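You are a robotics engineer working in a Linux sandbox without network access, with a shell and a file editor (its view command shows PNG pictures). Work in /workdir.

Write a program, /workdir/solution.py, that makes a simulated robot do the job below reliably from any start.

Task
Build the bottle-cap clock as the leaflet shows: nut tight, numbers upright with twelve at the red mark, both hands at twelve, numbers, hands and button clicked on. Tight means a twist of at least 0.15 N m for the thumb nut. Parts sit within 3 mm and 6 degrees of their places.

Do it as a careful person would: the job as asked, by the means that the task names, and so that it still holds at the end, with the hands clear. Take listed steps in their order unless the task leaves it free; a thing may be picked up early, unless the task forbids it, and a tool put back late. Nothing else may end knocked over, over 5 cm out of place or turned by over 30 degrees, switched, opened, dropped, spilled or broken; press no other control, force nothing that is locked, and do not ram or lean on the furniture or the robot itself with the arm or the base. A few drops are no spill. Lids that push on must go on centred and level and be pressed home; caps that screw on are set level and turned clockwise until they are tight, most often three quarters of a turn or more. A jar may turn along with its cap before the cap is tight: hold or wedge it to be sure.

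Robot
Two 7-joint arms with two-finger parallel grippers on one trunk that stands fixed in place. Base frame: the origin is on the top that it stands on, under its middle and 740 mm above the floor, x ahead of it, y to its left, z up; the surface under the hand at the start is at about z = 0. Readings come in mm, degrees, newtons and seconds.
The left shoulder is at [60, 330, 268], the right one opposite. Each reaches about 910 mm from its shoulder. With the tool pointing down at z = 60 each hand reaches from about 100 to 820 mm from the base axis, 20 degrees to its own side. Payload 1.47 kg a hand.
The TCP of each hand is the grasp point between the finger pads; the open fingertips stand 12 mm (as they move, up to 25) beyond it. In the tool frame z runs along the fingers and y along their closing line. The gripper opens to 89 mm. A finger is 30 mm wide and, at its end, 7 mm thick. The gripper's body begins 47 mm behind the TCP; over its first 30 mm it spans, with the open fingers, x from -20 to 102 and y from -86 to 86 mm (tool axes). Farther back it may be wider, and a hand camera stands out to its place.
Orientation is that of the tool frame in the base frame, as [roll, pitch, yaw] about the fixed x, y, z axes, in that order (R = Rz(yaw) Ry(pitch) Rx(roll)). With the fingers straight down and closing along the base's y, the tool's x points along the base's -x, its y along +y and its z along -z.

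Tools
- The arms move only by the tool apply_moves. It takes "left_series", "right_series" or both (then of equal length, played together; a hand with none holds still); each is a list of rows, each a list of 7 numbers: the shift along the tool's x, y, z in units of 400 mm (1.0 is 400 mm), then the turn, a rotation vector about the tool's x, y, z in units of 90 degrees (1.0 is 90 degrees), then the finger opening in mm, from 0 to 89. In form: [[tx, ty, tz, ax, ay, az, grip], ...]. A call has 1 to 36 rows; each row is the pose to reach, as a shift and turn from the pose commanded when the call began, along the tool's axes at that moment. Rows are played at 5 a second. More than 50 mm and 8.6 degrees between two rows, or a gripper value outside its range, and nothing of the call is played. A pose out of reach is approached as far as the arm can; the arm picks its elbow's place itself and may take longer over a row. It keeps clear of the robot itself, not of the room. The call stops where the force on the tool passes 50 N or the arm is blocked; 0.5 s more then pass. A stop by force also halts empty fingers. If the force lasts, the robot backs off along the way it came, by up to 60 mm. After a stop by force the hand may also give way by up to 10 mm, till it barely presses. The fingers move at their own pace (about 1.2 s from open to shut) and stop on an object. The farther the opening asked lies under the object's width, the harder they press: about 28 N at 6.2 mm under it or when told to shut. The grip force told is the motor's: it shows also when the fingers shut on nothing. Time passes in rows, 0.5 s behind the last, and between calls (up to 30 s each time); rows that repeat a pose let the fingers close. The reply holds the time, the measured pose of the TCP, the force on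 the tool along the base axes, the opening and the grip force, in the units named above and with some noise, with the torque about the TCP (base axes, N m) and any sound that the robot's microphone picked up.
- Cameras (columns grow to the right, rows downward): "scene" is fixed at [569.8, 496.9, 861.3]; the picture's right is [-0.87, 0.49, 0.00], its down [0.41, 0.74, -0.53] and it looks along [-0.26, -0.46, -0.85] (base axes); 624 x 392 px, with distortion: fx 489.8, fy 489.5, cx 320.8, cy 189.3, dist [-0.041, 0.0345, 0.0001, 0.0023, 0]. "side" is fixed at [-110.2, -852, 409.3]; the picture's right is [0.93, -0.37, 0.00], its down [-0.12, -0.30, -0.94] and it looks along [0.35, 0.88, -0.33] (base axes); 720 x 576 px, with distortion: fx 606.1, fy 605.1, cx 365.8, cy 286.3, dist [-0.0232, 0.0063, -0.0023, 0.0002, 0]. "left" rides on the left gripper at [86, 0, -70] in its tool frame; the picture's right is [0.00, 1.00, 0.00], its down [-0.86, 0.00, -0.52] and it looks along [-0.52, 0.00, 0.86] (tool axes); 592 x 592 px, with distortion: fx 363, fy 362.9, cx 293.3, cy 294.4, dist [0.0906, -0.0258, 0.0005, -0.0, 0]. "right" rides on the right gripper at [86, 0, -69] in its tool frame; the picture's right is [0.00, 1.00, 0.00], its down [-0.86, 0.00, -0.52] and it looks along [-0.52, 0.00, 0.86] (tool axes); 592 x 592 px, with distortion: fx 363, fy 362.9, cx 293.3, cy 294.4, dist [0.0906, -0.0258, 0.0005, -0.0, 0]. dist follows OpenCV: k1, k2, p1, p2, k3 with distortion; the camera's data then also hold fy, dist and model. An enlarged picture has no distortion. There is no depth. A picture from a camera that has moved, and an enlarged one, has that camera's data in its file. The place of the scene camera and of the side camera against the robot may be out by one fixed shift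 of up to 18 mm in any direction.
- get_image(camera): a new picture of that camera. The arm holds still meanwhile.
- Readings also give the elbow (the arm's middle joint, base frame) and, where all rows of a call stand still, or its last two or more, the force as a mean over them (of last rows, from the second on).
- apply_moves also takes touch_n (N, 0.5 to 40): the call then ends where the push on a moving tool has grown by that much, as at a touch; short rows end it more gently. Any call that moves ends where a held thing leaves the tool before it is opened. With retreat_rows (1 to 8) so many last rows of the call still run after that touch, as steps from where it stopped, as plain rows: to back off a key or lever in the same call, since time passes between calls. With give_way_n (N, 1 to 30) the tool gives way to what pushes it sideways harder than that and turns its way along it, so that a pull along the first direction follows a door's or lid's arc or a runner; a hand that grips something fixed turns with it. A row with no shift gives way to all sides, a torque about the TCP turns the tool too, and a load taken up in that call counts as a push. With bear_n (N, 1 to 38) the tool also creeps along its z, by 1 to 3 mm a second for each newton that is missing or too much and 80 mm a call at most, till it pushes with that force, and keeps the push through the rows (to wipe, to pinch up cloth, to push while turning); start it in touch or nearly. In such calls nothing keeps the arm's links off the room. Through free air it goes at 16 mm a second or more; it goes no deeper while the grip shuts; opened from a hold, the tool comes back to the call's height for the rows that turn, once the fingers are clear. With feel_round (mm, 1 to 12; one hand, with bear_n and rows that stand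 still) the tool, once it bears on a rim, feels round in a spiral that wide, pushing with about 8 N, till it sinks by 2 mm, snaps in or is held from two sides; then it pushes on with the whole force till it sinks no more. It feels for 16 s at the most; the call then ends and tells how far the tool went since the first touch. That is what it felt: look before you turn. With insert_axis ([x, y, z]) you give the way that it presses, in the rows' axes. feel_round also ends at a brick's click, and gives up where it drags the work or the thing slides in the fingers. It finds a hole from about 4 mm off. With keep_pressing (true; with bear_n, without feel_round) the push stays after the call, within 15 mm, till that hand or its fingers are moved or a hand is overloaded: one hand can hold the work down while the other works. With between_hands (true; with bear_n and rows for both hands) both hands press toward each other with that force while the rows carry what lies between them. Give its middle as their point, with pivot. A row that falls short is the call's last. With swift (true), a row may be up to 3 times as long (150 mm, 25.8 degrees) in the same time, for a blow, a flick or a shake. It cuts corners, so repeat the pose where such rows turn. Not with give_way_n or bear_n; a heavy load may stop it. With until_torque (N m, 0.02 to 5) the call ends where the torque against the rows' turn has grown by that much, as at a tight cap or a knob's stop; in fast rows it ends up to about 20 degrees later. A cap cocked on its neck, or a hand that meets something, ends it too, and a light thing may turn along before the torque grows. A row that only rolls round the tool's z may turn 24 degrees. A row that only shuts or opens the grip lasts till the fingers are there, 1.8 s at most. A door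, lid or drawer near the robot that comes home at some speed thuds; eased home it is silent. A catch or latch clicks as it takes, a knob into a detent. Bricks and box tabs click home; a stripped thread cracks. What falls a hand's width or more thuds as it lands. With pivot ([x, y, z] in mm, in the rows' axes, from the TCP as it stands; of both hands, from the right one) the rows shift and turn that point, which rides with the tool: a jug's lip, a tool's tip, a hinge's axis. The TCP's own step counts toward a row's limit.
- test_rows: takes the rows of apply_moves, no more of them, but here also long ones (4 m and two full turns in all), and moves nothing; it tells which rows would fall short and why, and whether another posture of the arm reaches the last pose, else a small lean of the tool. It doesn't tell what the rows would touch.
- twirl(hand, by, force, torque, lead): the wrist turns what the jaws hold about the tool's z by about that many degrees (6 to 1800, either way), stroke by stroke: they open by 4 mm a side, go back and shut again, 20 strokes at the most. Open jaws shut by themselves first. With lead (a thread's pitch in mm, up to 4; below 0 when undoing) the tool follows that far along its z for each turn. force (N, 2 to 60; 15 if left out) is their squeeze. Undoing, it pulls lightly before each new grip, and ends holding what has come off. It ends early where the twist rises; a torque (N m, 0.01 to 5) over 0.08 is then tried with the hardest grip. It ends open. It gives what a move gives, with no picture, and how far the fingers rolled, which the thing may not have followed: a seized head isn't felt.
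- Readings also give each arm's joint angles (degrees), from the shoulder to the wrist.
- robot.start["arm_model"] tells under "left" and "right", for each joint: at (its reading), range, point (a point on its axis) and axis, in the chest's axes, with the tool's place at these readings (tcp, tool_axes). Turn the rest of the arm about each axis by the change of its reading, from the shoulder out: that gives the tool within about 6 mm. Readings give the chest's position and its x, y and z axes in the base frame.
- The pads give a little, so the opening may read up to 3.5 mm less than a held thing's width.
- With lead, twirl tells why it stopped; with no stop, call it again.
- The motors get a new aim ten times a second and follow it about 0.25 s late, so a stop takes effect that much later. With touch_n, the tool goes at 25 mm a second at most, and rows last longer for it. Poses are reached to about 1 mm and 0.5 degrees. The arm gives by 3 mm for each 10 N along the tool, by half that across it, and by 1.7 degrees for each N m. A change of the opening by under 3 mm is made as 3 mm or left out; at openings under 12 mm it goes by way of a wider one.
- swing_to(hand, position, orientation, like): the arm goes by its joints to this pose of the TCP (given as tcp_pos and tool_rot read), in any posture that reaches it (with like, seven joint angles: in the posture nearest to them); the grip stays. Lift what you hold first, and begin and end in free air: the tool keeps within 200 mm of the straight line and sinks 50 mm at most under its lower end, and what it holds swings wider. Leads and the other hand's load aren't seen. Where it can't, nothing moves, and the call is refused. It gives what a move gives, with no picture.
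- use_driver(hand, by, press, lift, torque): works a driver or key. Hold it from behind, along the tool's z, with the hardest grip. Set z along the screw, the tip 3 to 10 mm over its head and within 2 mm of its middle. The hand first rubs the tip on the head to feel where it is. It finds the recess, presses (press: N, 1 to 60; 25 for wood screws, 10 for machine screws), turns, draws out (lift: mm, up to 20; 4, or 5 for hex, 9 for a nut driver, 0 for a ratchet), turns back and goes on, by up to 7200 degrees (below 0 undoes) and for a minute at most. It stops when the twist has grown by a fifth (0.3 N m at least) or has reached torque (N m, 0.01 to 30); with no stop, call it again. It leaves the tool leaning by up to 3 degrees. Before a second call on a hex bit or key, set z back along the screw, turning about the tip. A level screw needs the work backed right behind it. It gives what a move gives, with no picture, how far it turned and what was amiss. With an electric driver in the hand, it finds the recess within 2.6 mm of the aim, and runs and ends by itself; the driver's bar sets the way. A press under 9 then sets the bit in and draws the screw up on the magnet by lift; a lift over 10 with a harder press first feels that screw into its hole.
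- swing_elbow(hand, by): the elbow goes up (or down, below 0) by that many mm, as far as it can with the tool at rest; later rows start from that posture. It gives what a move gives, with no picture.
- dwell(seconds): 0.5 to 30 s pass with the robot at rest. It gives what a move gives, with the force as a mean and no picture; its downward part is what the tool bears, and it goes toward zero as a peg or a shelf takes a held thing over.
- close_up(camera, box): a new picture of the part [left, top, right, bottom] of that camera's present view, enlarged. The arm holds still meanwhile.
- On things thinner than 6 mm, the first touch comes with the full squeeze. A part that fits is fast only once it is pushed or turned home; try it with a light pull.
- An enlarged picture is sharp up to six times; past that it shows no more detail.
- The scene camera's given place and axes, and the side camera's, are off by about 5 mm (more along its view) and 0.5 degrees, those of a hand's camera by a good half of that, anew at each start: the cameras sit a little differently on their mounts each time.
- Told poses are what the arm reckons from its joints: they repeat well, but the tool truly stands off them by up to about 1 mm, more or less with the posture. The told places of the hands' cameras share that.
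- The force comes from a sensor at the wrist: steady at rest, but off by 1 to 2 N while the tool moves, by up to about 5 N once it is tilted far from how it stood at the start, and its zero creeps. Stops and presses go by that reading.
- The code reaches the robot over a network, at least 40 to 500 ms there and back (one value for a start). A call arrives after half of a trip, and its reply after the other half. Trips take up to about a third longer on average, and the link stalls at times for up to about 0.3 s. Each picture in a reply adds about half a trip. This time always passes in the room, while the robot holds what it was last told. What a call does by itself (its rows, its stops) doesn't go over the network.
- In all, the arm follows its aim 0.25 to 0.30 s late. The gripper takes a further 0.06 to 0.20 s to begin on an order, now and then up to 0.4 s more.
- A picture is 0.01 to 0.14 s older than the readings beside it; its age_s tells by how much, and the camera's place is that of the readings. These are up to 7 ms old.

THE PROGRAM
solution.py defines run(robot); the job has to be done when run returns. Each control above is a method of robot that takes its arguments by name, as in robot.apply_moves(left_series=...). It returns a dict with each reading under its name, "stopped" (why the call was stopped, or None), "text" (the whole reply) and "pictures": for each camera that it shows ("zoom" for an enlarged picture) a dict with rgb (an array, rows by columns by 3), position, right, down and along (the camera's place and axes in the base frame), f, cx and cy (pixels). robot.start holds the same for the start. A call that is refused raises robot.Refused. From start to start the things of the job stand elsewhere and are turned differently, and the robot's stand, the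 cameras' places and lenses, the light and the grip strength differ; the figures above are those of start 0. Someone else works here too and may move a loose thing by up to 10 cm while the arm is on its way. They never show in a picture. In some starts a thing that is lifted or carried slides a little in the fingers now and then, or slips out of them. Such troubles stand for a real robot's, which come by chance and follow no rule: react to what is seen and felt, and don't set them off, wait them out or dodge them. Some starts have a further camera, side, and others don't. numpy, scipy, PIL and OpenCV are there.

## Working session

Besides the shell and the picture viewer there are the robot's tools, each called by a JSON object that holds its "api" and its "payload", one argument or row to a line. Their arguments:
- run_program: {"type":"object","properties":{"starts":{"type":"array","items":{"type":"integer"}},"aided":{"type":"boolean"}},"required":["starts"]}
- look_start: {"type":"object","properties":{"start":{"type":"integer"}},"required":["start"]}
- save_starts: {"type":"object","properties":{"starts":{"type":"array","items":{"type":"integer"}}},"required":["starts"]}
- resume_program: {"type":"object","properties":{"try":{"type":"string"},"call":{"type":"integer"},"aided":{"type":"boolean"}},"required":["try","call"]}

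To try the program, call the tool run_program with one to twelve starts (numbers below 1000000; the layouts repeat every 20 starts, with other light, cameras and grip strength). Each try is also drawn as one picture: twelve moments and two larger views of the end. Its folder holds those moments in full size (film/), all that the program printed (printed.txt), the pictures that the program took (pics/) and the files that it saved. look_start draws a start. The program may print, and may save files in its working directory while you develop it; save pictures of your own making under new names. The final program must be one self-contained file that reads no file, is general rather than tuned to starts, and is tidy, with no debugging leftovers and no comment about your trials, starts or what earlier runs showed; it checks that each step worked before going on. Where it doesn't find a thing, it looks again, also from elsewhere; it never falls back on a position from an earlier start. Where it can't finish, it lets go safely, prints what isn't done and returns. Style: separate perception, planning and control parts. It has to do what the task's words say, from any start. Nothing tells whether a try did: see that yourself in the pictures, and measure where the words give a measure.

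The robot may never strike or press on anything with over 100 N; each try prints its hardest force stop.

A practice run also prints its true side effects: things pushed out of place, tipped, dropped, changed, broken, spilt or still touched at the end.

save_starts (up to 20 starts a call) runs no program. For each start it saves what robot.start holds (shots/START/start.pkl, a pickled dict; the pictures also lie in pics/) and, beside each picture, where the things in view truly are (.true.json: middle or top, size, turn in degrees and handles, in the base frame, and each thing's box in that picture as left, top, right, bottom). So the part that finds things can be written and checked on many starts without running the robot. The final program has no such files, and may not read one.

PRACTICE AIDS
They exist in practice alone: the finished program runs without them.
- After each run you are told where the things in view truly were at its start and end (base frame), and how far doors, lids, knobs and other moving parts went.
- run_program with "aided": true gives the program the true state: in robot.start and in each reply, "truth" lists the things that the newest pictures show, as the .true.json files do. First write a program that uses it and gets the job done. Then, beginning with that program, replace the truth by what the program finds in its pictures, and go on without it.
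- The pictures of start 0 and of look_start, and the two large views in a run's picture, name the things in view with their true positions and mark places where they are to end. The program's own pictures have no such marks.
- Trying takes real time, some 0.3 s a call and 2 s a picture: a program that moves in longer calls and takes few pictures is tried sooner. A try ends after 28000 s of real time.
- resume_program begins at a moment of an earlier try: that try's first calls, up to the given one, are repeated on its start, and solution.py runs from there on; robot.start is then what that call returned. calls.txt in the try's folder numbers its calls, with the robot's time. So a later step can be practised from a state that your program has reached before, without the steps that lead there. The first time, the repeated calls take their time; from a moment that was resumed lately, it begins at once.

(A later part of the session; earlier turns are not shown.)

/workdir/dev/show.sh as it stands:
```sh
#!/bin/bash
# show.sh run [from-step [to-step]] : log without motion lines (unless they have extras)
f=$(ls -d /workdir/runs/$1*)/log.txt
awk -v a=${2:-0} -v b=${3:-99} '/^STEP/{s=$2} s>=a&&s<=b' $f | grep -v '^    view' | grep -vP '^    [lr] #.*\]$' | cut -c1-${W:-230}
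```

```bash
cd /workdir && cat src/p1_kit.py dev/log.py
```

```text
# ---------------------------------------------------------------------------
# The shapes of the kit and of the hand
# ---------------------------------------------------------------------------

CRADLE_FLOOR, CRADLE_SEAT = 12.0, 28.0
DIAL_FACE, PEG_TOP, PEG_CIRCLE = 5.0, 14.0, 82.0
RISER_TOP, STRIP_TOP, TRAY_TOP = 35.0, 10.0, 12.0
CAP_TOP, LABEL_RADIUS = 6.7, 10.8

# The outlines of the digits on the caps: right and up in tenths of a mm.
DIGITS = {
    "0": "-1,72 -19,68 -27,63 -34,55 -42,35 -44,2 -41,-26 -32,-45 -27,-51 -17,-56 -6,-59 4,-59 20,-54 28,-48 33,-40 "
         "38,-29 42,-15 43,18 39,39 36,48 30,58 18,68 / -4,52 3,52 11,47 15,39 18,23 18,-11 15,-27 10,-36 1,-40 -8,-38 "
         "-14,-32 -18,-21 -19,-7 -19,20 -17,39 -13,46 -9,50",
    "1": "-8,69 -39,48 -39,30 -12,47 -9,46 -9,-37 -11,-38 -39,-38 -40,-55 -37,-57 45,-57 44,-38 17,-38 16,-37 16,68",
    "2": "-26,64 -32,59 -39,50 -43,39 -43,34 -20,33 -17,41 -13,47 -7,49 1,49 6,48 12,44 15,37 15,30 8,18 -22,-9 "
         "-38,-27 -45,-39 -45,-56 41,-57 41,-37 -15,-36 -11,-28 24,2 34,14 39,29 39,40 36,51 27,62 12,68 -10,69",
    "3": "-9,69 -20,67 -31,61 -40,51 -45,37 -21,34 -17,44 -13,48 -5,51 5,49 11,44 14,38 14,30 12,25 4,19 -15,16 -15,-2 "
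         "3,-3 11,-7 17,-15 16,-27 13,-31 8,-35 -7,-37 -17,-32 -23,-20 -46,-22 -47,-24 -41,-39 -30,-50 -15,-56 5,-57 "
         "16,-55 27,-50 34,-44 39,-36 41,-26 41,-17 39,-8 29,2 14,8 26,13 33,20 38,30 38,41 36,49 32,56 23,64 9,69",
    "4": "5,69 -48,-11 -49,-29 -48,-31 7,-31 9,-33 9,-56 31,-57 33,-31 47,-31 49,-30 49,-13 33,-12 32,-11 32,68 / 8,44 "
         "8,-11 -27,-12 -28,-10",
    "5": "-38,69 -42,0 -19,0 -8,7 5,7 9,5 15,0 18,-7 19,-17 17,-25 14,-30 4,-37 -7,-37 -13,-35 -18,-31 -22,-23 -45,-24 "
         "-43,-35 -39,-42 -33,-48 -19,-55 -9,-57 4,-57 19,-53 27,-49 34,-42 41,-30 43,-19 43,-8 41,3 37,11 32,18 27,22 "
         "16,26 -2,27 -17,21 -16,50 -14,51 36,51 36,68",
    "6": "0,69 -11,68 -20,64 -28,59 -34,51 -39,41 -43,27 -44,-6 -40,-27 -31,-43 -24,-50 -16,-54 -5,-57 6,-57 15,-55 "
         "24,-51 33,-43 40,-28 41,-9 39,1 35,9 29,16 22,21 11,23 -3,23 -11,19 -19,12 -21,13 -20,27 -17,37 -13,43 -6,49 "
         "-2,51 6,50 12,45 17,38 38,42 33,54 25,63 13,68 / -3,6 4,5 11,1 15,-4 17,-11 17,-21 14,-30 10,-35 3,-38 "
         "-4,-38 -11,-34 -16,-27 -19,-18 -19,-9 -15,-1 -10,4",
    "7": "-43,69 -43,49 18,48 -3,15 -14,-5 -21,-24 -24,-39 -25,-56 -1,-57 3,-29 10,-8 22,17 42,49 42,68",
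    "8": "-16,68 -26,64 -32,60 -38,54 -42,44 -42,33 -39,23 -32,15 -22,9 -34,3 -41,-5 -45,-16 -44,-31 -38,-43 -27,-52 "
         "-9,-57 12,-56 23,-53 30,-48 36,-42 41,-33 43,-17 38,-4 31,3 19,9 29,15 37,24 39,33 39,43 33,56 27,62 21,65 "
         "5,69 / -11,-1 -5,1 4,0 10,-2 15,-7 17,-14 17,-25 15,-32 11,-37 3,-40 -5,-40 -13,-37 -17,-33 -20,-25 -20,-12 "
         "-16,-5 / -9,51 4,52 12,46 15,39 15,31 13,24 9,20 3,18 -6,18 -11,20 -15,24 -17,29 -17,41 -15,47",
    "9": "-9,69 -27,63 -34,58 -40,50 -45,33 -43,12 -38,2 -33,-4 -28,-8 -18,-12 -1,-12 8,-8 17,-1 17,-10 15,-23 10,-31 "
         "5,-36 -1,-38 -7,-38 -13,-36 -17,-32 -21,-25 -39,-27 -42,-29 -37,-42 -29,-51 -16,-56 1,-57 9,-55 19,-51 "
         "27,-44 32,-37 37,-25 40,-12 41,21 36,45 26,59 19,65 11,68 / -5,51 1,50 8,47 14,39 16,31 16,21 13,13 7,7 -1,5 "
         "-8,6 -13,9 -18,16 -20,23 -20,33 -17,43 -11,49",
}


@dataclass
class Patch:
    """Points of a thing, all at one height, that show a paint; with a weight below 0, that don't."""
    paint: str
    z: float
    points: np.ndarray
    weight: float = 1.0


@dataclass(eq=False)
class Thing:
    """Something on the table.

    The pattern is how a large thing looks from above, and the front is what
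    tells its four quarter turns apart.
    """
    name: str
    shape: Shape
    pattern: tuple = ()
    front: tuple = ()

    @property
    def corners(self):
        return np.vstack([solid.corners for solid in self.shape.solids])

    @property
    def middle(self):
        return (self.corners.min(axis=0) + self.corners.max(axis=0)) / 2

    @property
    def size(self):
        return float(np.ptp(self.corners, axis=0).max())


@dataclass(eq=False)
class Part(Thing):
    """A thing that the robot handles.

    Each hold is a frame on the part whose y axis is a line along which the
    fingers can close; they then stand width apart and may touch the part
    between the two heights of the band. After a turn by period about z the
    part looks the same. The first of its solids, as many as painted says,
    have its paint. Let go at a tilt under topple, it falls upright. A thin
    part is taken with the fingertips up to graze mm lower than is clear, or
    until they touch. A cap also has a number and a label.
    """
    paint: str = ""
    width: float = 0.0
    band: tuple = ()
    holds: tuple = ()
    period: float = 360.0
    painted: int = 1
    topple: float = 35.0
    graze: float = 0.0
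    number: int = 0
    label: Shape = None


def turns(step, first=0.0):
    return [turn(z=angle) for angle in np.arange(first, 360, step)]


def peg_place(hour):
    return PEG_CIRCLE * heading(-30 * hour)


def area(half_x, half_y, centres=((0, 0),), step=4.0):
    """Points that fill a rectangle about each of the centres."""
    xs, ys = (np.linspace(-half, half, round(2 * half / step) + 1) for half in (half_x, half_y))
    return np.array([(centre[0] + x, centre[1] + y) for centre in centres for x in xs for y in ys])


def border(half_x, half_y):
    """Points in a narrow band just outside a rectangle."""
    points = area(half_x + 12, half_y + 12)
    return points[np.any(np.abs(points) > (half_x + 2, half_y + 2), axis=1)]


def cradle_shape():
    solids = [box((-118, 118), (-118, 118), (0, CRADLE_FLOOR)), box((-34.4, -29.2), (-34.4, 34.4), (12, 16.6))]
    for side in (1, -1):
        solids += [box((-29.2, 34.4), (side * 29.2, side * 34.4), (12, 16.6)),
                   box((29.2, 34.4), (side * 13.3, side * 29.2), (12, 16.6))]
        for end in (1, -1):
            solids += [box((end * 80.3, end * 115.6), (side * 80.3, side * 115.6), (12, CRADLE_SEAT)),
                       box((end * 80.3, end * 115.6), (side * 106.3, side * 115.6), (CRADLE_SEAT, 31.2)),
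                       box((end * 106.3, end * 115.6), (side * 80.3, side * 106.3), (CRADLE_SEAT, 31.2))]
    screws = [(circle(4.05, 12.2, 16, centre), UP) for centre in itertools.product((-55, 55), (-100, 100))]
    return Shape(solids, screws, step=3)


def dial_shape():
    pegs = [turned_body([(12.9, DIAL_FACE), (12.9, 12.4), (11.4, PEG_TOP)], 24, peg[:2]) for peg in PEGS]
    return Shape([box((-105, 105), (-105, 105), (0, DIAL_FACE))] + pegs,
                 marks=[(circle(4.75, DIAL_FACE, 16), UP), (RED_MARK, UP)],
                 lines=[(circle(62.9, DIAL_FACE, 96), UP)], step=4)


def shaft_solids():
    return [turned_body([(4.0, 16), (4.0, 33.5), (3.0, 35)], 24), turned_body([(2.8, 35), (2.8, 44.3), (2.0, 45.3)], 24),
            turned_body([(1.75, 45.3), (1.75, 56.6), (1.0, 58)], 24)]


def bored(solids, radius, height, step=1.0):
    """The shape of solids with a hole along z through them."""
    return Shape(solids, [(circle(radius, height, 24), UP), (circle(radius, 0, 24), -UP)], step=step)


def hand_shape(reach, root, belly, bore):
    blade = [(6.5, root), (0.7 * reach, belly), (reach, 0), (0.7 * reach, -belly), (6.5, -root)]
    return bored([turned_body([(7.5, 0), (7.5, 9)], 24), prism(blade, (0.2, 1.4))], bore, 9)


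def number_outlines(number):
    """The printed number as closed outlines in the cap's frame."""
    scale, middles = (1.004, [(0, 0)]) if number < 10 else (0.79, [(-4.13, 0.15), (3.97, 0.15)])
    outlines = [np.array([pair.split(",") for pair in outline.split()], float) * scale / 10 + middle
                for digit, middle in zip(str(number), middles) for outline in DIGITS[digit].split("/")]
    if number in (6, 9):
        outlines.append(np.array([(-3.5, -8.5), (3.5, -8.5), (3.5, -7.2), (-3.5, -7.2)]))
    return [np.c_[outline[:, 1], -outline[:, 0], np.full(len(outline), CAP_TOP)] for outline in outlines]


def cap_part(number):
    marks = number_outlines(number) + [circle(LABEL_RADIUS, CAP_TOP)]
    return Part(f"cap {number}", Shape([turned_body([(15.7, 0), (13.6, 5.2), (12.4, CAP_TOP)], 24)]),
                paint=("red", "yellow", "teal")[number % 3], width=31.4, band=(0, 4.5), holds=turns(15),
                topple=70, number=number, label=Shape([], [(mark, UP) for mark in marks]))


PEGS = [peg_place(hour) for hour in range(12)]
RED_MARK = np.array([(63.0, 0, DIAL_FACE), (44.1, 9.4, DIAL_FACE), (44.1, -9.4, DIAL_FACE)])
TRAY_PLACES = [np.array([x, y, 23.0]) for x in (-52, 0, 52) for y in (-78, -26, 26, 78)]

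CRADLE = Thing("cradle", cradle_shape(), (
    Patch("wood", 12, area(112, 112)), Patch("wood", 12, border(118, 118), -1),
    Patch("orange", 28, area(12, 12, list(itertools.product((-98, 98), repeat=2))), 0.5),
    Patch("orange", 12, area(12, 12, ((98, 0), (-98, 0), (0, 98), (0, -98))), -0.5)),
    (Patch("orange", 16.6, area(0, 8, [(-31.8, 0)])), Patch("orange", 14, area(0, 8, [(31.8, 0)]), -1)))
STRIP = Thing("strip", Shape([box((-120, 120), (-50, 50), (0, STRIP_TOP))], step=3), (
    Patch("wood", STRIP_TOP, area(116, 46)), Patch("wood", STRIP_TOP, border(120, 50), -1)))
TRAY = Thing("tray", Shape([box((-80, 80), (-104, 104), (0, TRAY_TOP))], step=3), (
    Patch("wood", 30, area(6, 6, TRAY_PLACES), -1), Patch("wood", TRAY_TOP, area(76, 100), 1),
    Patch("wood", TRAY_TOP, border(80, 104), -1)))
SHAFT = Shape(shaft_solids())
RISER = turned_body([(100, 0), (100, RISER_TOP)], 16)

DIAL = Part("board", dial_shape(), (
    Patch("pale", DIAL_FACE, area(100, 100)), Patch("pale", DIAL_FACE, border(105, 105), -0.7),
    Patch("wood", PEG_TOP, area(6, 6, PEGS))),
    (Patch("red", DIAL_FACE, area(4, 4, [(49, 0)])),), width=25.8, band=(DIAL_FACE, 12.4),
    holds=[frame(peg) @ turn(z=side + bearing(peg)) for peg in PEGS for side in (90, -90)])
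MOVEMENT = Part("movement", Shape([box((-27.8, 27.8), (-27.8, 27.8), (0, 15.8)), box((27.8, 51.8), (-9.7, 9.7), (0, 2))]
                                  + shaft_solids(), step=1.5), paint="black", width=56, band=(5.5, 16), holds=turns(90))
WASHER = Part("washer", bored([turned_body([(12, 0), (12, 1.6)])], 4.4, 1.6),
              paint="steel", width=24, band=(0, 1.6), holds=turns(15), period=30, graze=2.0)
NUT = Part("nut", bored([turned_body([(11.5, 0), (11.5, 9)], 12)], 4.3, 9),
           paint="yellow", width=22.2, band=(0, 9), holds=turns(30, 15), period=30, topple=55)
CAPS = [cap_part(number) for number in (12, 3, 6, 9, 1, 4, 7, 10, 2, 5, 8, 11)]
HOUR_HAND = Part("hour hand", hand_shape(46, 3.05, 6.0, 2.9),
                 paint="black", width=15, band=(0, 9), holds=turns(15), painted=2)
MINUTE_HAND = Part("minute hand", hand_shape(64, 3.0, 3.9, 1.85),
                   paint="blue", width=15, band=(0, 9), holds=turns(15), painted=2)
BUTTON = Part("button", Shape([turned_body([(6.5, 0), (6.5, 9), (3.5, 11.5)], 24)], [(circle(1.85, 0, 24), -UP)]),
              paint="red", width=13, band=(0, 9), holds=turns(15), period=30)
HANDS = (HOUR_HAND, MINUTE_HAND)


@dataclass
class Seat:
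    """Where a part ends, as the height of its underside above that of the cradle or the board.

    It begins to enter mouth mm higher, and can be let go from slack mm higher
    on. The fingers bring it no lower than drop mm above its seat.
    """
    height: float
    mouth: float
    slack: float
    drop: float = 0.0


SEATS = {MOVEMENT: Seat(CRADLE_FLOOR, 5, 2.4), DIAL: Seat(CRADLE_SEAT, 42, 2.4), WASHER: Seat(DIAL_FACE, 37, 14, 4),
         NUT: Seat(6.6, 35.5, 7.5), HOUR_HAND: Seat(17.8, 24.5, 9), MINUTE_HAND: Seat(27.8, 14.5, 8),
         BUTTON: Seat(38, 4.5, 2.5), **{cap: Seat(9.2, 5, 2.5) for cap in CAPS}}

PAD_HALF_WIDTH = 15.0


def fingertip(opening):
    """How far the fingertips stand beyond the TCP; they swing on links of 55 mm."""
    return math.sqrt(55 ** 2 - (opening / 2 - 9) ** 2) - 29.75


def finger_solids(opening, tip=None):
    tip = fingertip(opening) if tip is None else tip
    solids = []
    for side in (1, -1):
        sections = [((-16, 16), (0, 7), (0, 42))], [((-9, 9), (3, 13), (9,)), ((-13, 13), (3, 36), (52, 70))]
        for group in sections:
            solids.append(Solid([(x, side * (opening / 2 + y), tip - z)
                                 for section in group for x, y, z in itertools.product(*section)]))
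    return solids


def body_solids(opening):
    span = max(55, opening / 2 + 42)
    return [box((-20, 20), (-span, span), (-77, -47)), box((20, 102), (-35, 35), (-100, -47)),
            box((-55, 45), (-52, 52), (-150, -77)), turned_body([(45, -280), (45, -150)], 12)]


# ---- development logging (not part of the final program) ----
import pickle as _pk, time as _tm, traceback as _tb, os as _os, json as _js, builtins as _bi
_LOG=open('log.txt','a'); _N=[0]; _T0=_tm.time(); _CALLS=[0]; _LASTV=[None]
def L(*a):
    _bi.print(*[np.round(x,2).tolist() if isinstance(x,np.ndarray) else (round(float(x),2) if isinstance(x,(float,np.floating)) else x) for x in a],file=_LOG,flush=True)
def print(*a): L('PRINT',*a); _bi.print(*a)
def P6(p): return None if p is None else np.r_[place_of(p),yaw_of(p),tilt_of(p)]
def _wrap(owner,name):
    def deco(f):
        old=owner[name] if isinstance(owner,dict) else getattr(owner,name)
        def new(*a,**k): return f(old,*a,**k)
        if isinstance(owner,dict): owner[name]=new
        else: setattr(owner,name,new)
    return deco
_G=globals()
@_wrap(Arm,'note')
def _(old,self,reply):
    old(self,reply)
    extra=[l for l in reply['text'].split('\n') if not l.startswith(('left_','right_','chest','time_s')) and 'joints allow' not in l and l.strip() and not l.startswith('truth')]
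    if reply is not self.robot.start: L('   ',self.side[0],'#%d'%_CALLS[0],reply['time_s'],np.r_[place_of(self.tool),yaw_of(self.tool),180-tilt_of(self.tool)].round(1),'w',self.width,'F',self.force,*[e.replace('; the commanded pose now lies on the row\'s line, as far along as the tool got','').replace('the force on the tool changed by as much as was asked','TOUCH')[:330] for e in extra])
@_wrap(Arm,'look')
def _(old,self,point=None,size=None):
    v=old(self,point,size); _N[0]+=1; v.n=_N[0]
    _pk.dump(dict(rgb=v.rgb.astype(np.uint8),f=v.focal,cx=v.centre[0],cy=v.centre[1],position=v.told[:3,3],right=v.told[:3,0],down=v.told[:3,1],along=v.told[:3,2],tcp=place_of(v.tool),R=v.tool[:3,:3],w=self.width,offset=self.lens.offset,cast=self.lens.cast,side=self.side),open(f'v{v.n:03d}.pkl','wb'))
    L('    view',v.n,self.side[0],'#%d'%_CALLS[0]); _LASTV[0]=v
    return v
@_wrap(Arm,'can_play')
def _(old,self,poses):
    r=old(self,poses)
    if not r: L('    cannot play',P6(poses[-1]),self.robot.last['text'][:300].replace('\n',' '))
    return r
def SHOW(v,items,tag=''):
    im=np.clip(v.rgb[:,:,::-1]*1.2,0,255).astype(np.uint8).copy()
    for shape,pose in items:
        for q in edges_in_sight(v,shape,pose,(),False)[1]: cv2.circle(im,(int(q[0]*16),int(q[1]*16)),14,(255,0,255),-1,cv2.LINE_AA,4)
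    cv2.imwrite(f'o{getattr(v,"n",0):03d}{tag}.jpg',im)
_QUIET=[0]
@_wrap(_G,'refine')
def _(old,views,part,guess,spread,reach,others=()):
    pose,shown=old(views,part,guess,spread,reach,others)
    if not _QUIET[0]:
        L('  refine',part.name,'v',[getattr(v,'n',0) for v in views],P6(pose),'d',six_of(inverse(guess)@pose),'shown',shown)
        if len(views)==1: SHOW(views[0],[(part.shape,pose)]+([(part.label,pose)] if part.label else []))
    return pose,shown
@_wrap(_G,'pose_from_blobs')
def _(old,blobs,part,others):
    _QUIET[0]=1; t=_tm.process_time()
    try: pose=old(blobs,part,others)
    finally: _QUIET[0]=0
    L('  blobs',part.name,[b.view.n for b in blobs],P6(pose),'cpu',_tm.process_time()-t)
    for b in blobs: SHOW(b.view,[(part.shape,pose)] if pose is not None else [])
    return pose
@_wrap(_G,'agreement')
def _(old,views,shape,pose,paint=None,others=()):
    r=old(views,shape,pose,paint,others)
    name={id(CRADLE.shape):'cradle',id(DIAL.shape):'dial',id(SHAFT):'shaft'}.get(id(shape))
    if name:
        L('  agree',name,[getattr(v,'n',0) for v in views],P6(pose),r)
        for v in views: SHOW(v,[(shape,pose)])
    return r
@_wrap(_G,'calibrate')
def _(old,views,*a):
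    r=old(views,*a); L('  lens',six_of(views[0].lens.offset),views[0].lens.cast); return r
@_wrap(_G,'find_large')
def _(old,views,thing,*a):
    r=old(views,thing,*a); L('  large',thing.name,P6(r)); return r
@_wrap(_G,'read_tray')
def _(old,view,tray,caps):
    r=old(view,tray,caps); L('  tray',P6(tray),{c.number:P6(p).round().tolist()[:4] for c,p in r.items()}); SHOW(view,[(TRAY.shape,tray)]+[(c.label,p) for c,p in r.items()]); return r
@_wrap(Handler,'plan')
def _(old,self,part,*a):
    t=_tm.process_time(); r=old(self,part,*a); s=self.bench.poses[part]
    tl=lambda p: np.r_[place_of(p),yaw_of(p),180-tilt_of(p)].round(1)
    L('  plan',part.name,*(('L' if r.chain.foot[1]>0 else 'R','grasp',tl(s@r.grasp),'to',tl(r.target@r.grasp),'part',P6(r.target),'room',r.room,'hold',place_of(inverse(r.grasp))) if r else ('NONE',)),'cpu',_tm.process_time()-t); return r
@_wrap(Builder,'offset')
def _(old,self,part):
    r=old(self,part)
    if r[0]<20: L('  offset',part.name,np.array(r))
    return r
for _n in ('take','insert','tighten','aim_hand','press_home','confirm','let_go','search','locate','set_down','check_load','measure_shaft','look_over'):
    if hasattr(Builder,_n):
        @_wrap(Builder,_n)
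        def _(old,self,*a,_n=_n):
            L(' >',_n,*[x.name if isinstance(x,Thing) else x for x in a if isinstance(x,Thing) or (isinstance(x,np.ndarray) and x.ndim==1)]); return old(self,*a)
class _Proxy:
    def __init__(s,robot): s._r=robot; s.start=robot.start; s.Refused=robot.Refused
    def __getattr__(s,name):
        f=getattr(s._r,name)
        def call(**k):
            _CALLS[0]+=1
            try: s.last=f(**k)
            except s.Refused as e: L('    REFUSED',name,str(e)[:300]); raise
            return s.last
        return call
def _kit(): return {t.name:t for t in (CRADLE,STRIP,TRAY,*LEAFLET)}
class _Pk(_pk.Pickler):
    def persistent_id(s,o):
        if isinstance(o,Thing): return o.name
        if isinstance(o,_Proxy): return '@robot'
def _save(b,i):
    for v in b.overviews: v._paints={}
    _Pk(open(f'state{i:02d}.pkl','wb')).dump(dict(b=b.__dict__,i=i,calls=_CALLS[0]))
def _load(path,robot):
    class U(_pk.Unpickler):
        def persistent_load(s,k): return robot if k=='@robot' else _kit()[k]
        def find_class(s,m,n): return _G[n] if n in _G and isinstance(_G[n],type) and not m.startswith(('numpy','scipy')) else super().find_class(m,n)
    return U(open(path,'rb')).load()
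class _Pk2(_Pk):
    def reducer_override(s,o):
        if isinstance(o,type) and _G.get(o.__name__) is o and o.__module__==Arm.__module__: return (_bi.eval,('__KIT__["%s"]'%o.__name__,))
        return NotImplemented
_bi.__KIT__=_G; _Pk=_Pk2
_STATE=[None]; _OPT=_js.load(open('/workdir/dev/opt.json')) if _os.path.exists('/workdir/dev/opt.json') else {}
@_wrap(Builder,'__init__')
def _(old,self,robot):
    if 'left' in robot.start.get('pictures',{}): return old(self,robot)
    st=_STATE[0]=_load(_OPT['resume'],robot); self.__dict__.update(st['b']); _CALLS[0]=st['calls']
    for k,v in _OPT.get('attrs',{}).items(): self.__dict__.setdefault(k,eval(v))
@_wrap(Builder,'steps')
def _(old,self):
    for i,step in enumerate(old(self)):
        if _STATE[0] and i<_STATE[0]['i']: continue
        if i>=_OPT.get('stop',99): return
        L('STEP',i,getattr(step,'__name__',None) or step.args[0].name,'after call',_CALLS[0],'real',round(_tm.time()-_T0))
        try: _save(self,i)
        except Exception: L(_tb.format_exc())
        yield step
@_wrap(_G,'run')
def _(old,robot):
    try: old(_Proxy(robot))
    except Exception: L(_tb.format_exc()); _bi.print(_tb.format_exc()[-600:])
    L('real',_tm.time()-_T0,'calls',_CALLS[0],'views',_N[0])
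```

{"api": "resume_program", "payload": {
  "try": "021_start5",
  "call": 541
}}

```text
start 5: the program ran to its end; ended at 1302 s after 100 calls; force stops 0; side effects: none; picture: runs/022_start5/film.png
truly, at the start (base frame, mm): clock movement middle [160.0, 28.0, 29.0], turned 6.0 degrees; clock face board middle [370.0, 182.0, 42.0], turned -103.0 degrees; steel washer middle [408.0, -218.0, 21.0], turned -86.0 degrees; number cap middle [205.0, -221.0, 26.0], turned -85.0 degrees; number cap middle [199.0, -273.0, 26.0], turned -122.0 degrees; number cap middle [193.0, -325.0, 26.0], turned -92.0 degrees; number cap middle [186.0, -376.0, 26.0], turned -67.0 degrees; number cap middle [257.0, -228.0, 26.0], turned -107.0 degrees; number cap middle [251.0, -279.0, 26.0], turned -79.0 degrees; number cap middle [244.0, -331.0, 26.0], turned -129.0 degrees; number cap middle [238.0, -383.0, 26.0], turned -89.0 degrees; number cap middle [309.0, -234.0, 26.0], turned -112.0 degrees; number cap middle [302.0, -286.0, 26.0], turned -73.0 degrees; number cap middle [296.0, -337.0, 26.0], turned -103.0 degrees; number cap middle [289.0, -389.0, 26.0], turned -62.0 degrees; thumb nut middle [477.0, -280.0, 15.0], turned 73.0 degrees
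truly, at the end (base frame, mm): clock movement middle [357.0, -50.0, 41.0], turned -91.0 degrees; clock face board middle [345.0, -50.0, 35.0], turned -90.0 degrees; steel washer middle [346.0, -50.0, 34.0], turned -67.0 degrees; number cap middle [274.0, -9.0, 40.0], turned -91.0 degrees; number cap middle [386.0, -121.0, 40.0], turned -90.0 degrees; number cap middle [416.0, -9.0, 40.0], turned -90.0 degrees; number cap middle [304.0, -121.0, 40.0], turned -90.0 degrees; number cap middle [345.0, 32.0, 40.0], turned -91.0 degrees; number cap middle [427.0, -50.0, 40.0], turned -90.0 degrees; number cap middle [274.0, -91.0, 40.0], turned -90.0 degrees; number cap middle [416.0, -91.0, 41.0], turned -91.0 degrees; number cap middle [345.0, -132.0, 40.0], turned -91.0 degrees; number cap middle [386.0, 21.0, 40.0], turned -90.0 degrees; number cap middle [263.0, -50.0, 40.0], turned -90.0 degrees; number cap middle [304.0, 21.0, 40.0], turned -90.0 degrees; thumb nut middle [345.0, -50.0, 39.0], turned 103.0 degrees
The clock is built.
```

```bash
cd /workdir && W=220 dev/show.sh 022 | cut -c1-220 | head -150
```

```text
STEP 18 hour hand after call 541 real 127
  plan hour hand R grasp [409.4, -318.1, 37.0, -86.0, 0.0] to [345.1, -49.1, 73.6, -0.2, 0.3] part [345.24, -49.14, 46.33, -0.17, 0.35] room 8.0 hold [0.0, -0.0, 27.23] cpu 0.46
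 > measure_shaft
  agree dial [3] [344.98, -49.85, 28.49, -0.38, 0.24] 0.91
  agree shaft [1, 2] [345.69, -49.51, 12.39, -0.99, 0.82] 0.74
 > take hour hand
  refine hour hand v [4] [410.19, -317.58, 10.23, -85.95, 0.0] d [-0.5, 0.81, 0.42, 0.0, 0.0, 0.01] shown 0.99
 > insert hour hand
 > check_load
  refine hour hand v [5] [345.16, -50.23, 79.62, -0.27, 0.38] d [0.62, 0.1, 0.09, -0.14, -0.08, -0.12] shown 0.98
  agree dial [6] [344.77, -49.91, 28.37, -0.33, 0.31] 0.94
    r #564 1174.6 [344.3, -50.2, 75.2, -0.4, 0.5] w 14.9 F [0.1, 0.2, 1.2] stopped in row 18 (right hand): TOUCH
 > aim_hand hour hand
  refine hour hand v [7] [344.6, -49.53, 48.06, -0.47, 1.94] d [0.04, 0.2, 0.44, 0.64, 2.22, -0.21] shown 0.97
  offset hour hand [0.3, 1.89, 2.22, -0.14]
 > press_home hour hand
    r #570 1183.3 [344.9, -49.8, 81.7, -0.4, 0.1] w 6.5 F [0.2, 0.1, 0.7] stopped in row 6 (right hand): TOUCH
    r #571 1188.2 [344.6, -49.9, 81.2, -0.4, 0.1] w 5.9 F [0.3, -0.1, 0.1] heard: snap
 > confirm hour hand
  agree dial [8] [344.41, -49.43, 28.51, 0.02, 0.34] 0.91
  offset hour hand [0.32, 1.75, 2.22, -0.49]
  refine hour hand v [9] [344.61, -49.13, 47.3, 0.55, 0.49] d [0.11, 0.1, 0.98, -0.1, -0.17, 1.03] shown 0.91
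  offset hour hand [0.15, 0.98, 0.18, 0.54]
STEP 19 minute hand after call 578 real 163
  plan minute hand R grasp [563.9, -337.1, 27.0, 95.9, 0.0] to [344.3, -49.3, 84.0, 0.0, 0.3] part [344.45, -49.25, 56.32, 0.02, 0.34] room 8.0 hold [0.0, -0.0, 27.73] cpu 0.13
 > take minute hand
  refine minute hand v [10] [565.0, -337.65, -0.14, 95.79, 0.0] d [-0.66, -1.0, 0.54, 0.0, 0.0, -0.08] shown 0.99
 > insert minute hand
 > check_load
  refine minute hand v [11] [342.95, -48.26, 78.54, 0.15, 0.51] d [-1.22, 0.78, 0.68, 0.36, -0.05, -0.14] shown 0.88
  agree dial [12] [344.02, -49.47, 28.73, 0.01, 0.36] 0.95
    r #593 1223.0 [344.6, -49.7, 95.7, 0.4, 0.4] w 14.9 F [0.0, 0.2, 0.1] stopped in row 5 (right hand): TOUCH
 > check_load
  refine minute hand v [13] [344.25, -48.1, 75.26, 0.06, 0.62] d [0.2, 0.26, 0.32, 0.16, 0.02, -0.09] shown 0.9
    r #597 1230.1 [344.8, -49.5, 84.7, 0.4, 0.9] w 14.9 F [-0.2, 0.0, 0.8] stopped in row 12 (right hand): TOUCH
 > aim_hand minute hand
  refine minute hand v [14] [344.67, -48.99, 58.81, 0.02, 3.09] d [0.29, -0.07, 0.96, 1.28, 3.51, -0.06] shown 0.88
  offset minute hand [0.7, 2.27, 3.4, 0.01]
 > press_home minute hand
    r #603 1238.8 [344.5, -48.9, 91.8, 0.4, 0.4] w 6.5 F [0.0, 0.0, 0.9] stopped in row 6 (right hand): TOUCH
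    r #604 1243.2 [344.7, -49.1, 90.9, 0.4, 0.0] w 6.8 F [0.0, 0.3, 0.2] heard: snap
 > confirm minute hand
  agree dial [15] [344.97, -49.11, 28.67, 0.03, 0.36] 0.92
  offset minute hand [0.31, 2.34, 3.37, -0.01]
  refine minute hand v [16] [345.0, -48.85, 57.4, 0.41, 0.35] d [0.02, 0.1, 0.92, 0.1, 0.04, 0.39] shown 0.86
  offset minute hand [0.1, 0.92, 0.0, 0.38]
STEP 20 button after call 611 real 192
  plan button R grasp [532.4, -468.9, 26.9, -29.3, 0.0] to [344.8, -49.0, 94.4, 45.0, 0.3] part [344.93, -48.97, 66.67, 90.03, 0.33] room 8.0 hold [0.0, -0.0, 27.69] cpu 0.31
 > take button
  refine button v [17] [532.27, -468.04, -0.2, 22.28, 0.0] d [0.16, 0.86, 0.55, 0.0, 0.0, 6.58] shown 1.0
 > insert button
 > check_load
  refine button v [18] [345.86, -47.75, 79.0, 89.16, 0.38] d [1.33, -0.41, 0.49, 0.32, -0.22, -0.82] shown 1.0
  agree dial [19] [344.61, -49.15, 28.69, -0.01, 0.34] 0.93
    r #626 1280.6 [344.3, -50.5, 93.8, 45.5, 0.5] w 12.7 F [-0.4, 0.1, 0.8] stopped in row 5 (right hand): TOUCH
    r #627 1283.8 [343.7, -51.3, 92.6, 45.5, 0.5] w 12.7 F [0.2, 0.3, -1.8] heard: snap
 > confirm button
  agree dial [20] [345.24, -49.38, 28.48, 0.01, 0.22] 0.95
  offset button [1.11, -0.28, 0.0, -0.35]
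  refine button v [21] [345.38, -49.15, 67.0, -4.21, 0.0] d [0.17, 0.12, 0.52, -0.02, 0.06, -3.87] shown 1.0
  offset button [0.21, 0.52, 0.0, -4.22]
STEP 21 new after call 633 real 214
 > look_over
  agree dial [22] [345.13, -49.36, 28.45, -0.01, 0.0] 0.97
  refine cap 12 v [23] [427.18, -48.84, 39.17, -0.25, 0.0] d [-0.45, 1.39, -0.28, 0.0, -0.0, -0.18] shown 1.0
  refine cap 3 v [23] [345.47, -130.9, 37.76, -0.19, 0.0] d [-0.37, 1.18, -0.54, 0.0, 0.0, 0.56] shown 1.0
  refine cap 6 v [23] [263.5, -49.06, 37.54, -1.79, 0.0] d [0.72, 0.66, -0.3, 0.0, 0.0, -1.45] shown 0.98
  refine cap 9 v [23] [345.56, 32.71, 38.38, -1.37, 0.0] d [-0.2, 0.49, -0.13, -0.0, 0.0, -0.44] shown 1.0
  refine cap 1 v [23] [416.09, -90.59, 38.37, -0.55, 0.0] d [-0.13, 0.42, 0.05, -0.0, 0.0, -0.59] shown 1.0
  refine cap 4 v [23] [304.28, -120.32, 37.11, 0.07, 0.0] d [-0.6, 0.33, -0.38, -0.0, 0.0, -0.02] shown 0.97
  refine cap 7 v [23] [274.31, -8.22, 37.34, -0.32, 0.0] d [0.04, 0.22, -0.38, -0.0, 0.0, -0.06] shown 1.0
  refine cap 10 v [23] [386.36, 21.77, 38.23, -0.4, 0.0] d [0.84, 0.25, -0.17, -0.0, -0.0, -0.39] shown 1.0
  refine cap 2 v [23] [386.36, -120.21, 37.55, 0.27, 0.0] d [-0.25, 0.45, -0.26, -0.0, -0.0, 0.39] shown 1.0
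  refine cap 5 v [23] [273.92, -90.47, 36.62, -0.15, 0.0] d [0.01, 0.04, -0.4, -0.0, -0.0, -0.33] shown 1.0
  refine cap 8 v [23] [304.46, 21.79, 37.81, -0.33, 0.0] d [-0.47, -0.08, -0.26, -0.0, -0.0, -0.23] shown 1.0
  refine cap 11 v [23] [416.31, -8.21, 38.22, -0.19, 0.0] d [-0.06, 0.24, 0.04, -0.0, -0.0, -0.37] shown 1.0
  refine hour hand v [23] [345.21, -49.14, 47.16, 0.81, 0.0] d [-0.12, -0.05, -0.08, -0.0, -0.0, 0.29] shown 0.98
  refine minute hand v [23] [345.33, -48.92, 57.1, 0.41, 0.0] d [0.16, 0.21, -0.08, 0.0, 0.0, 0.05] shown 0.87
  refine button v [23] [345.39, -48.93, 66.78, -4.13, 0.0] d [0.11, 0.22, -0.2, 0.0, 0.0, 0.1] shown 0.82
PRINT The clock is built.
real 220.22 calls 641 views 23
```

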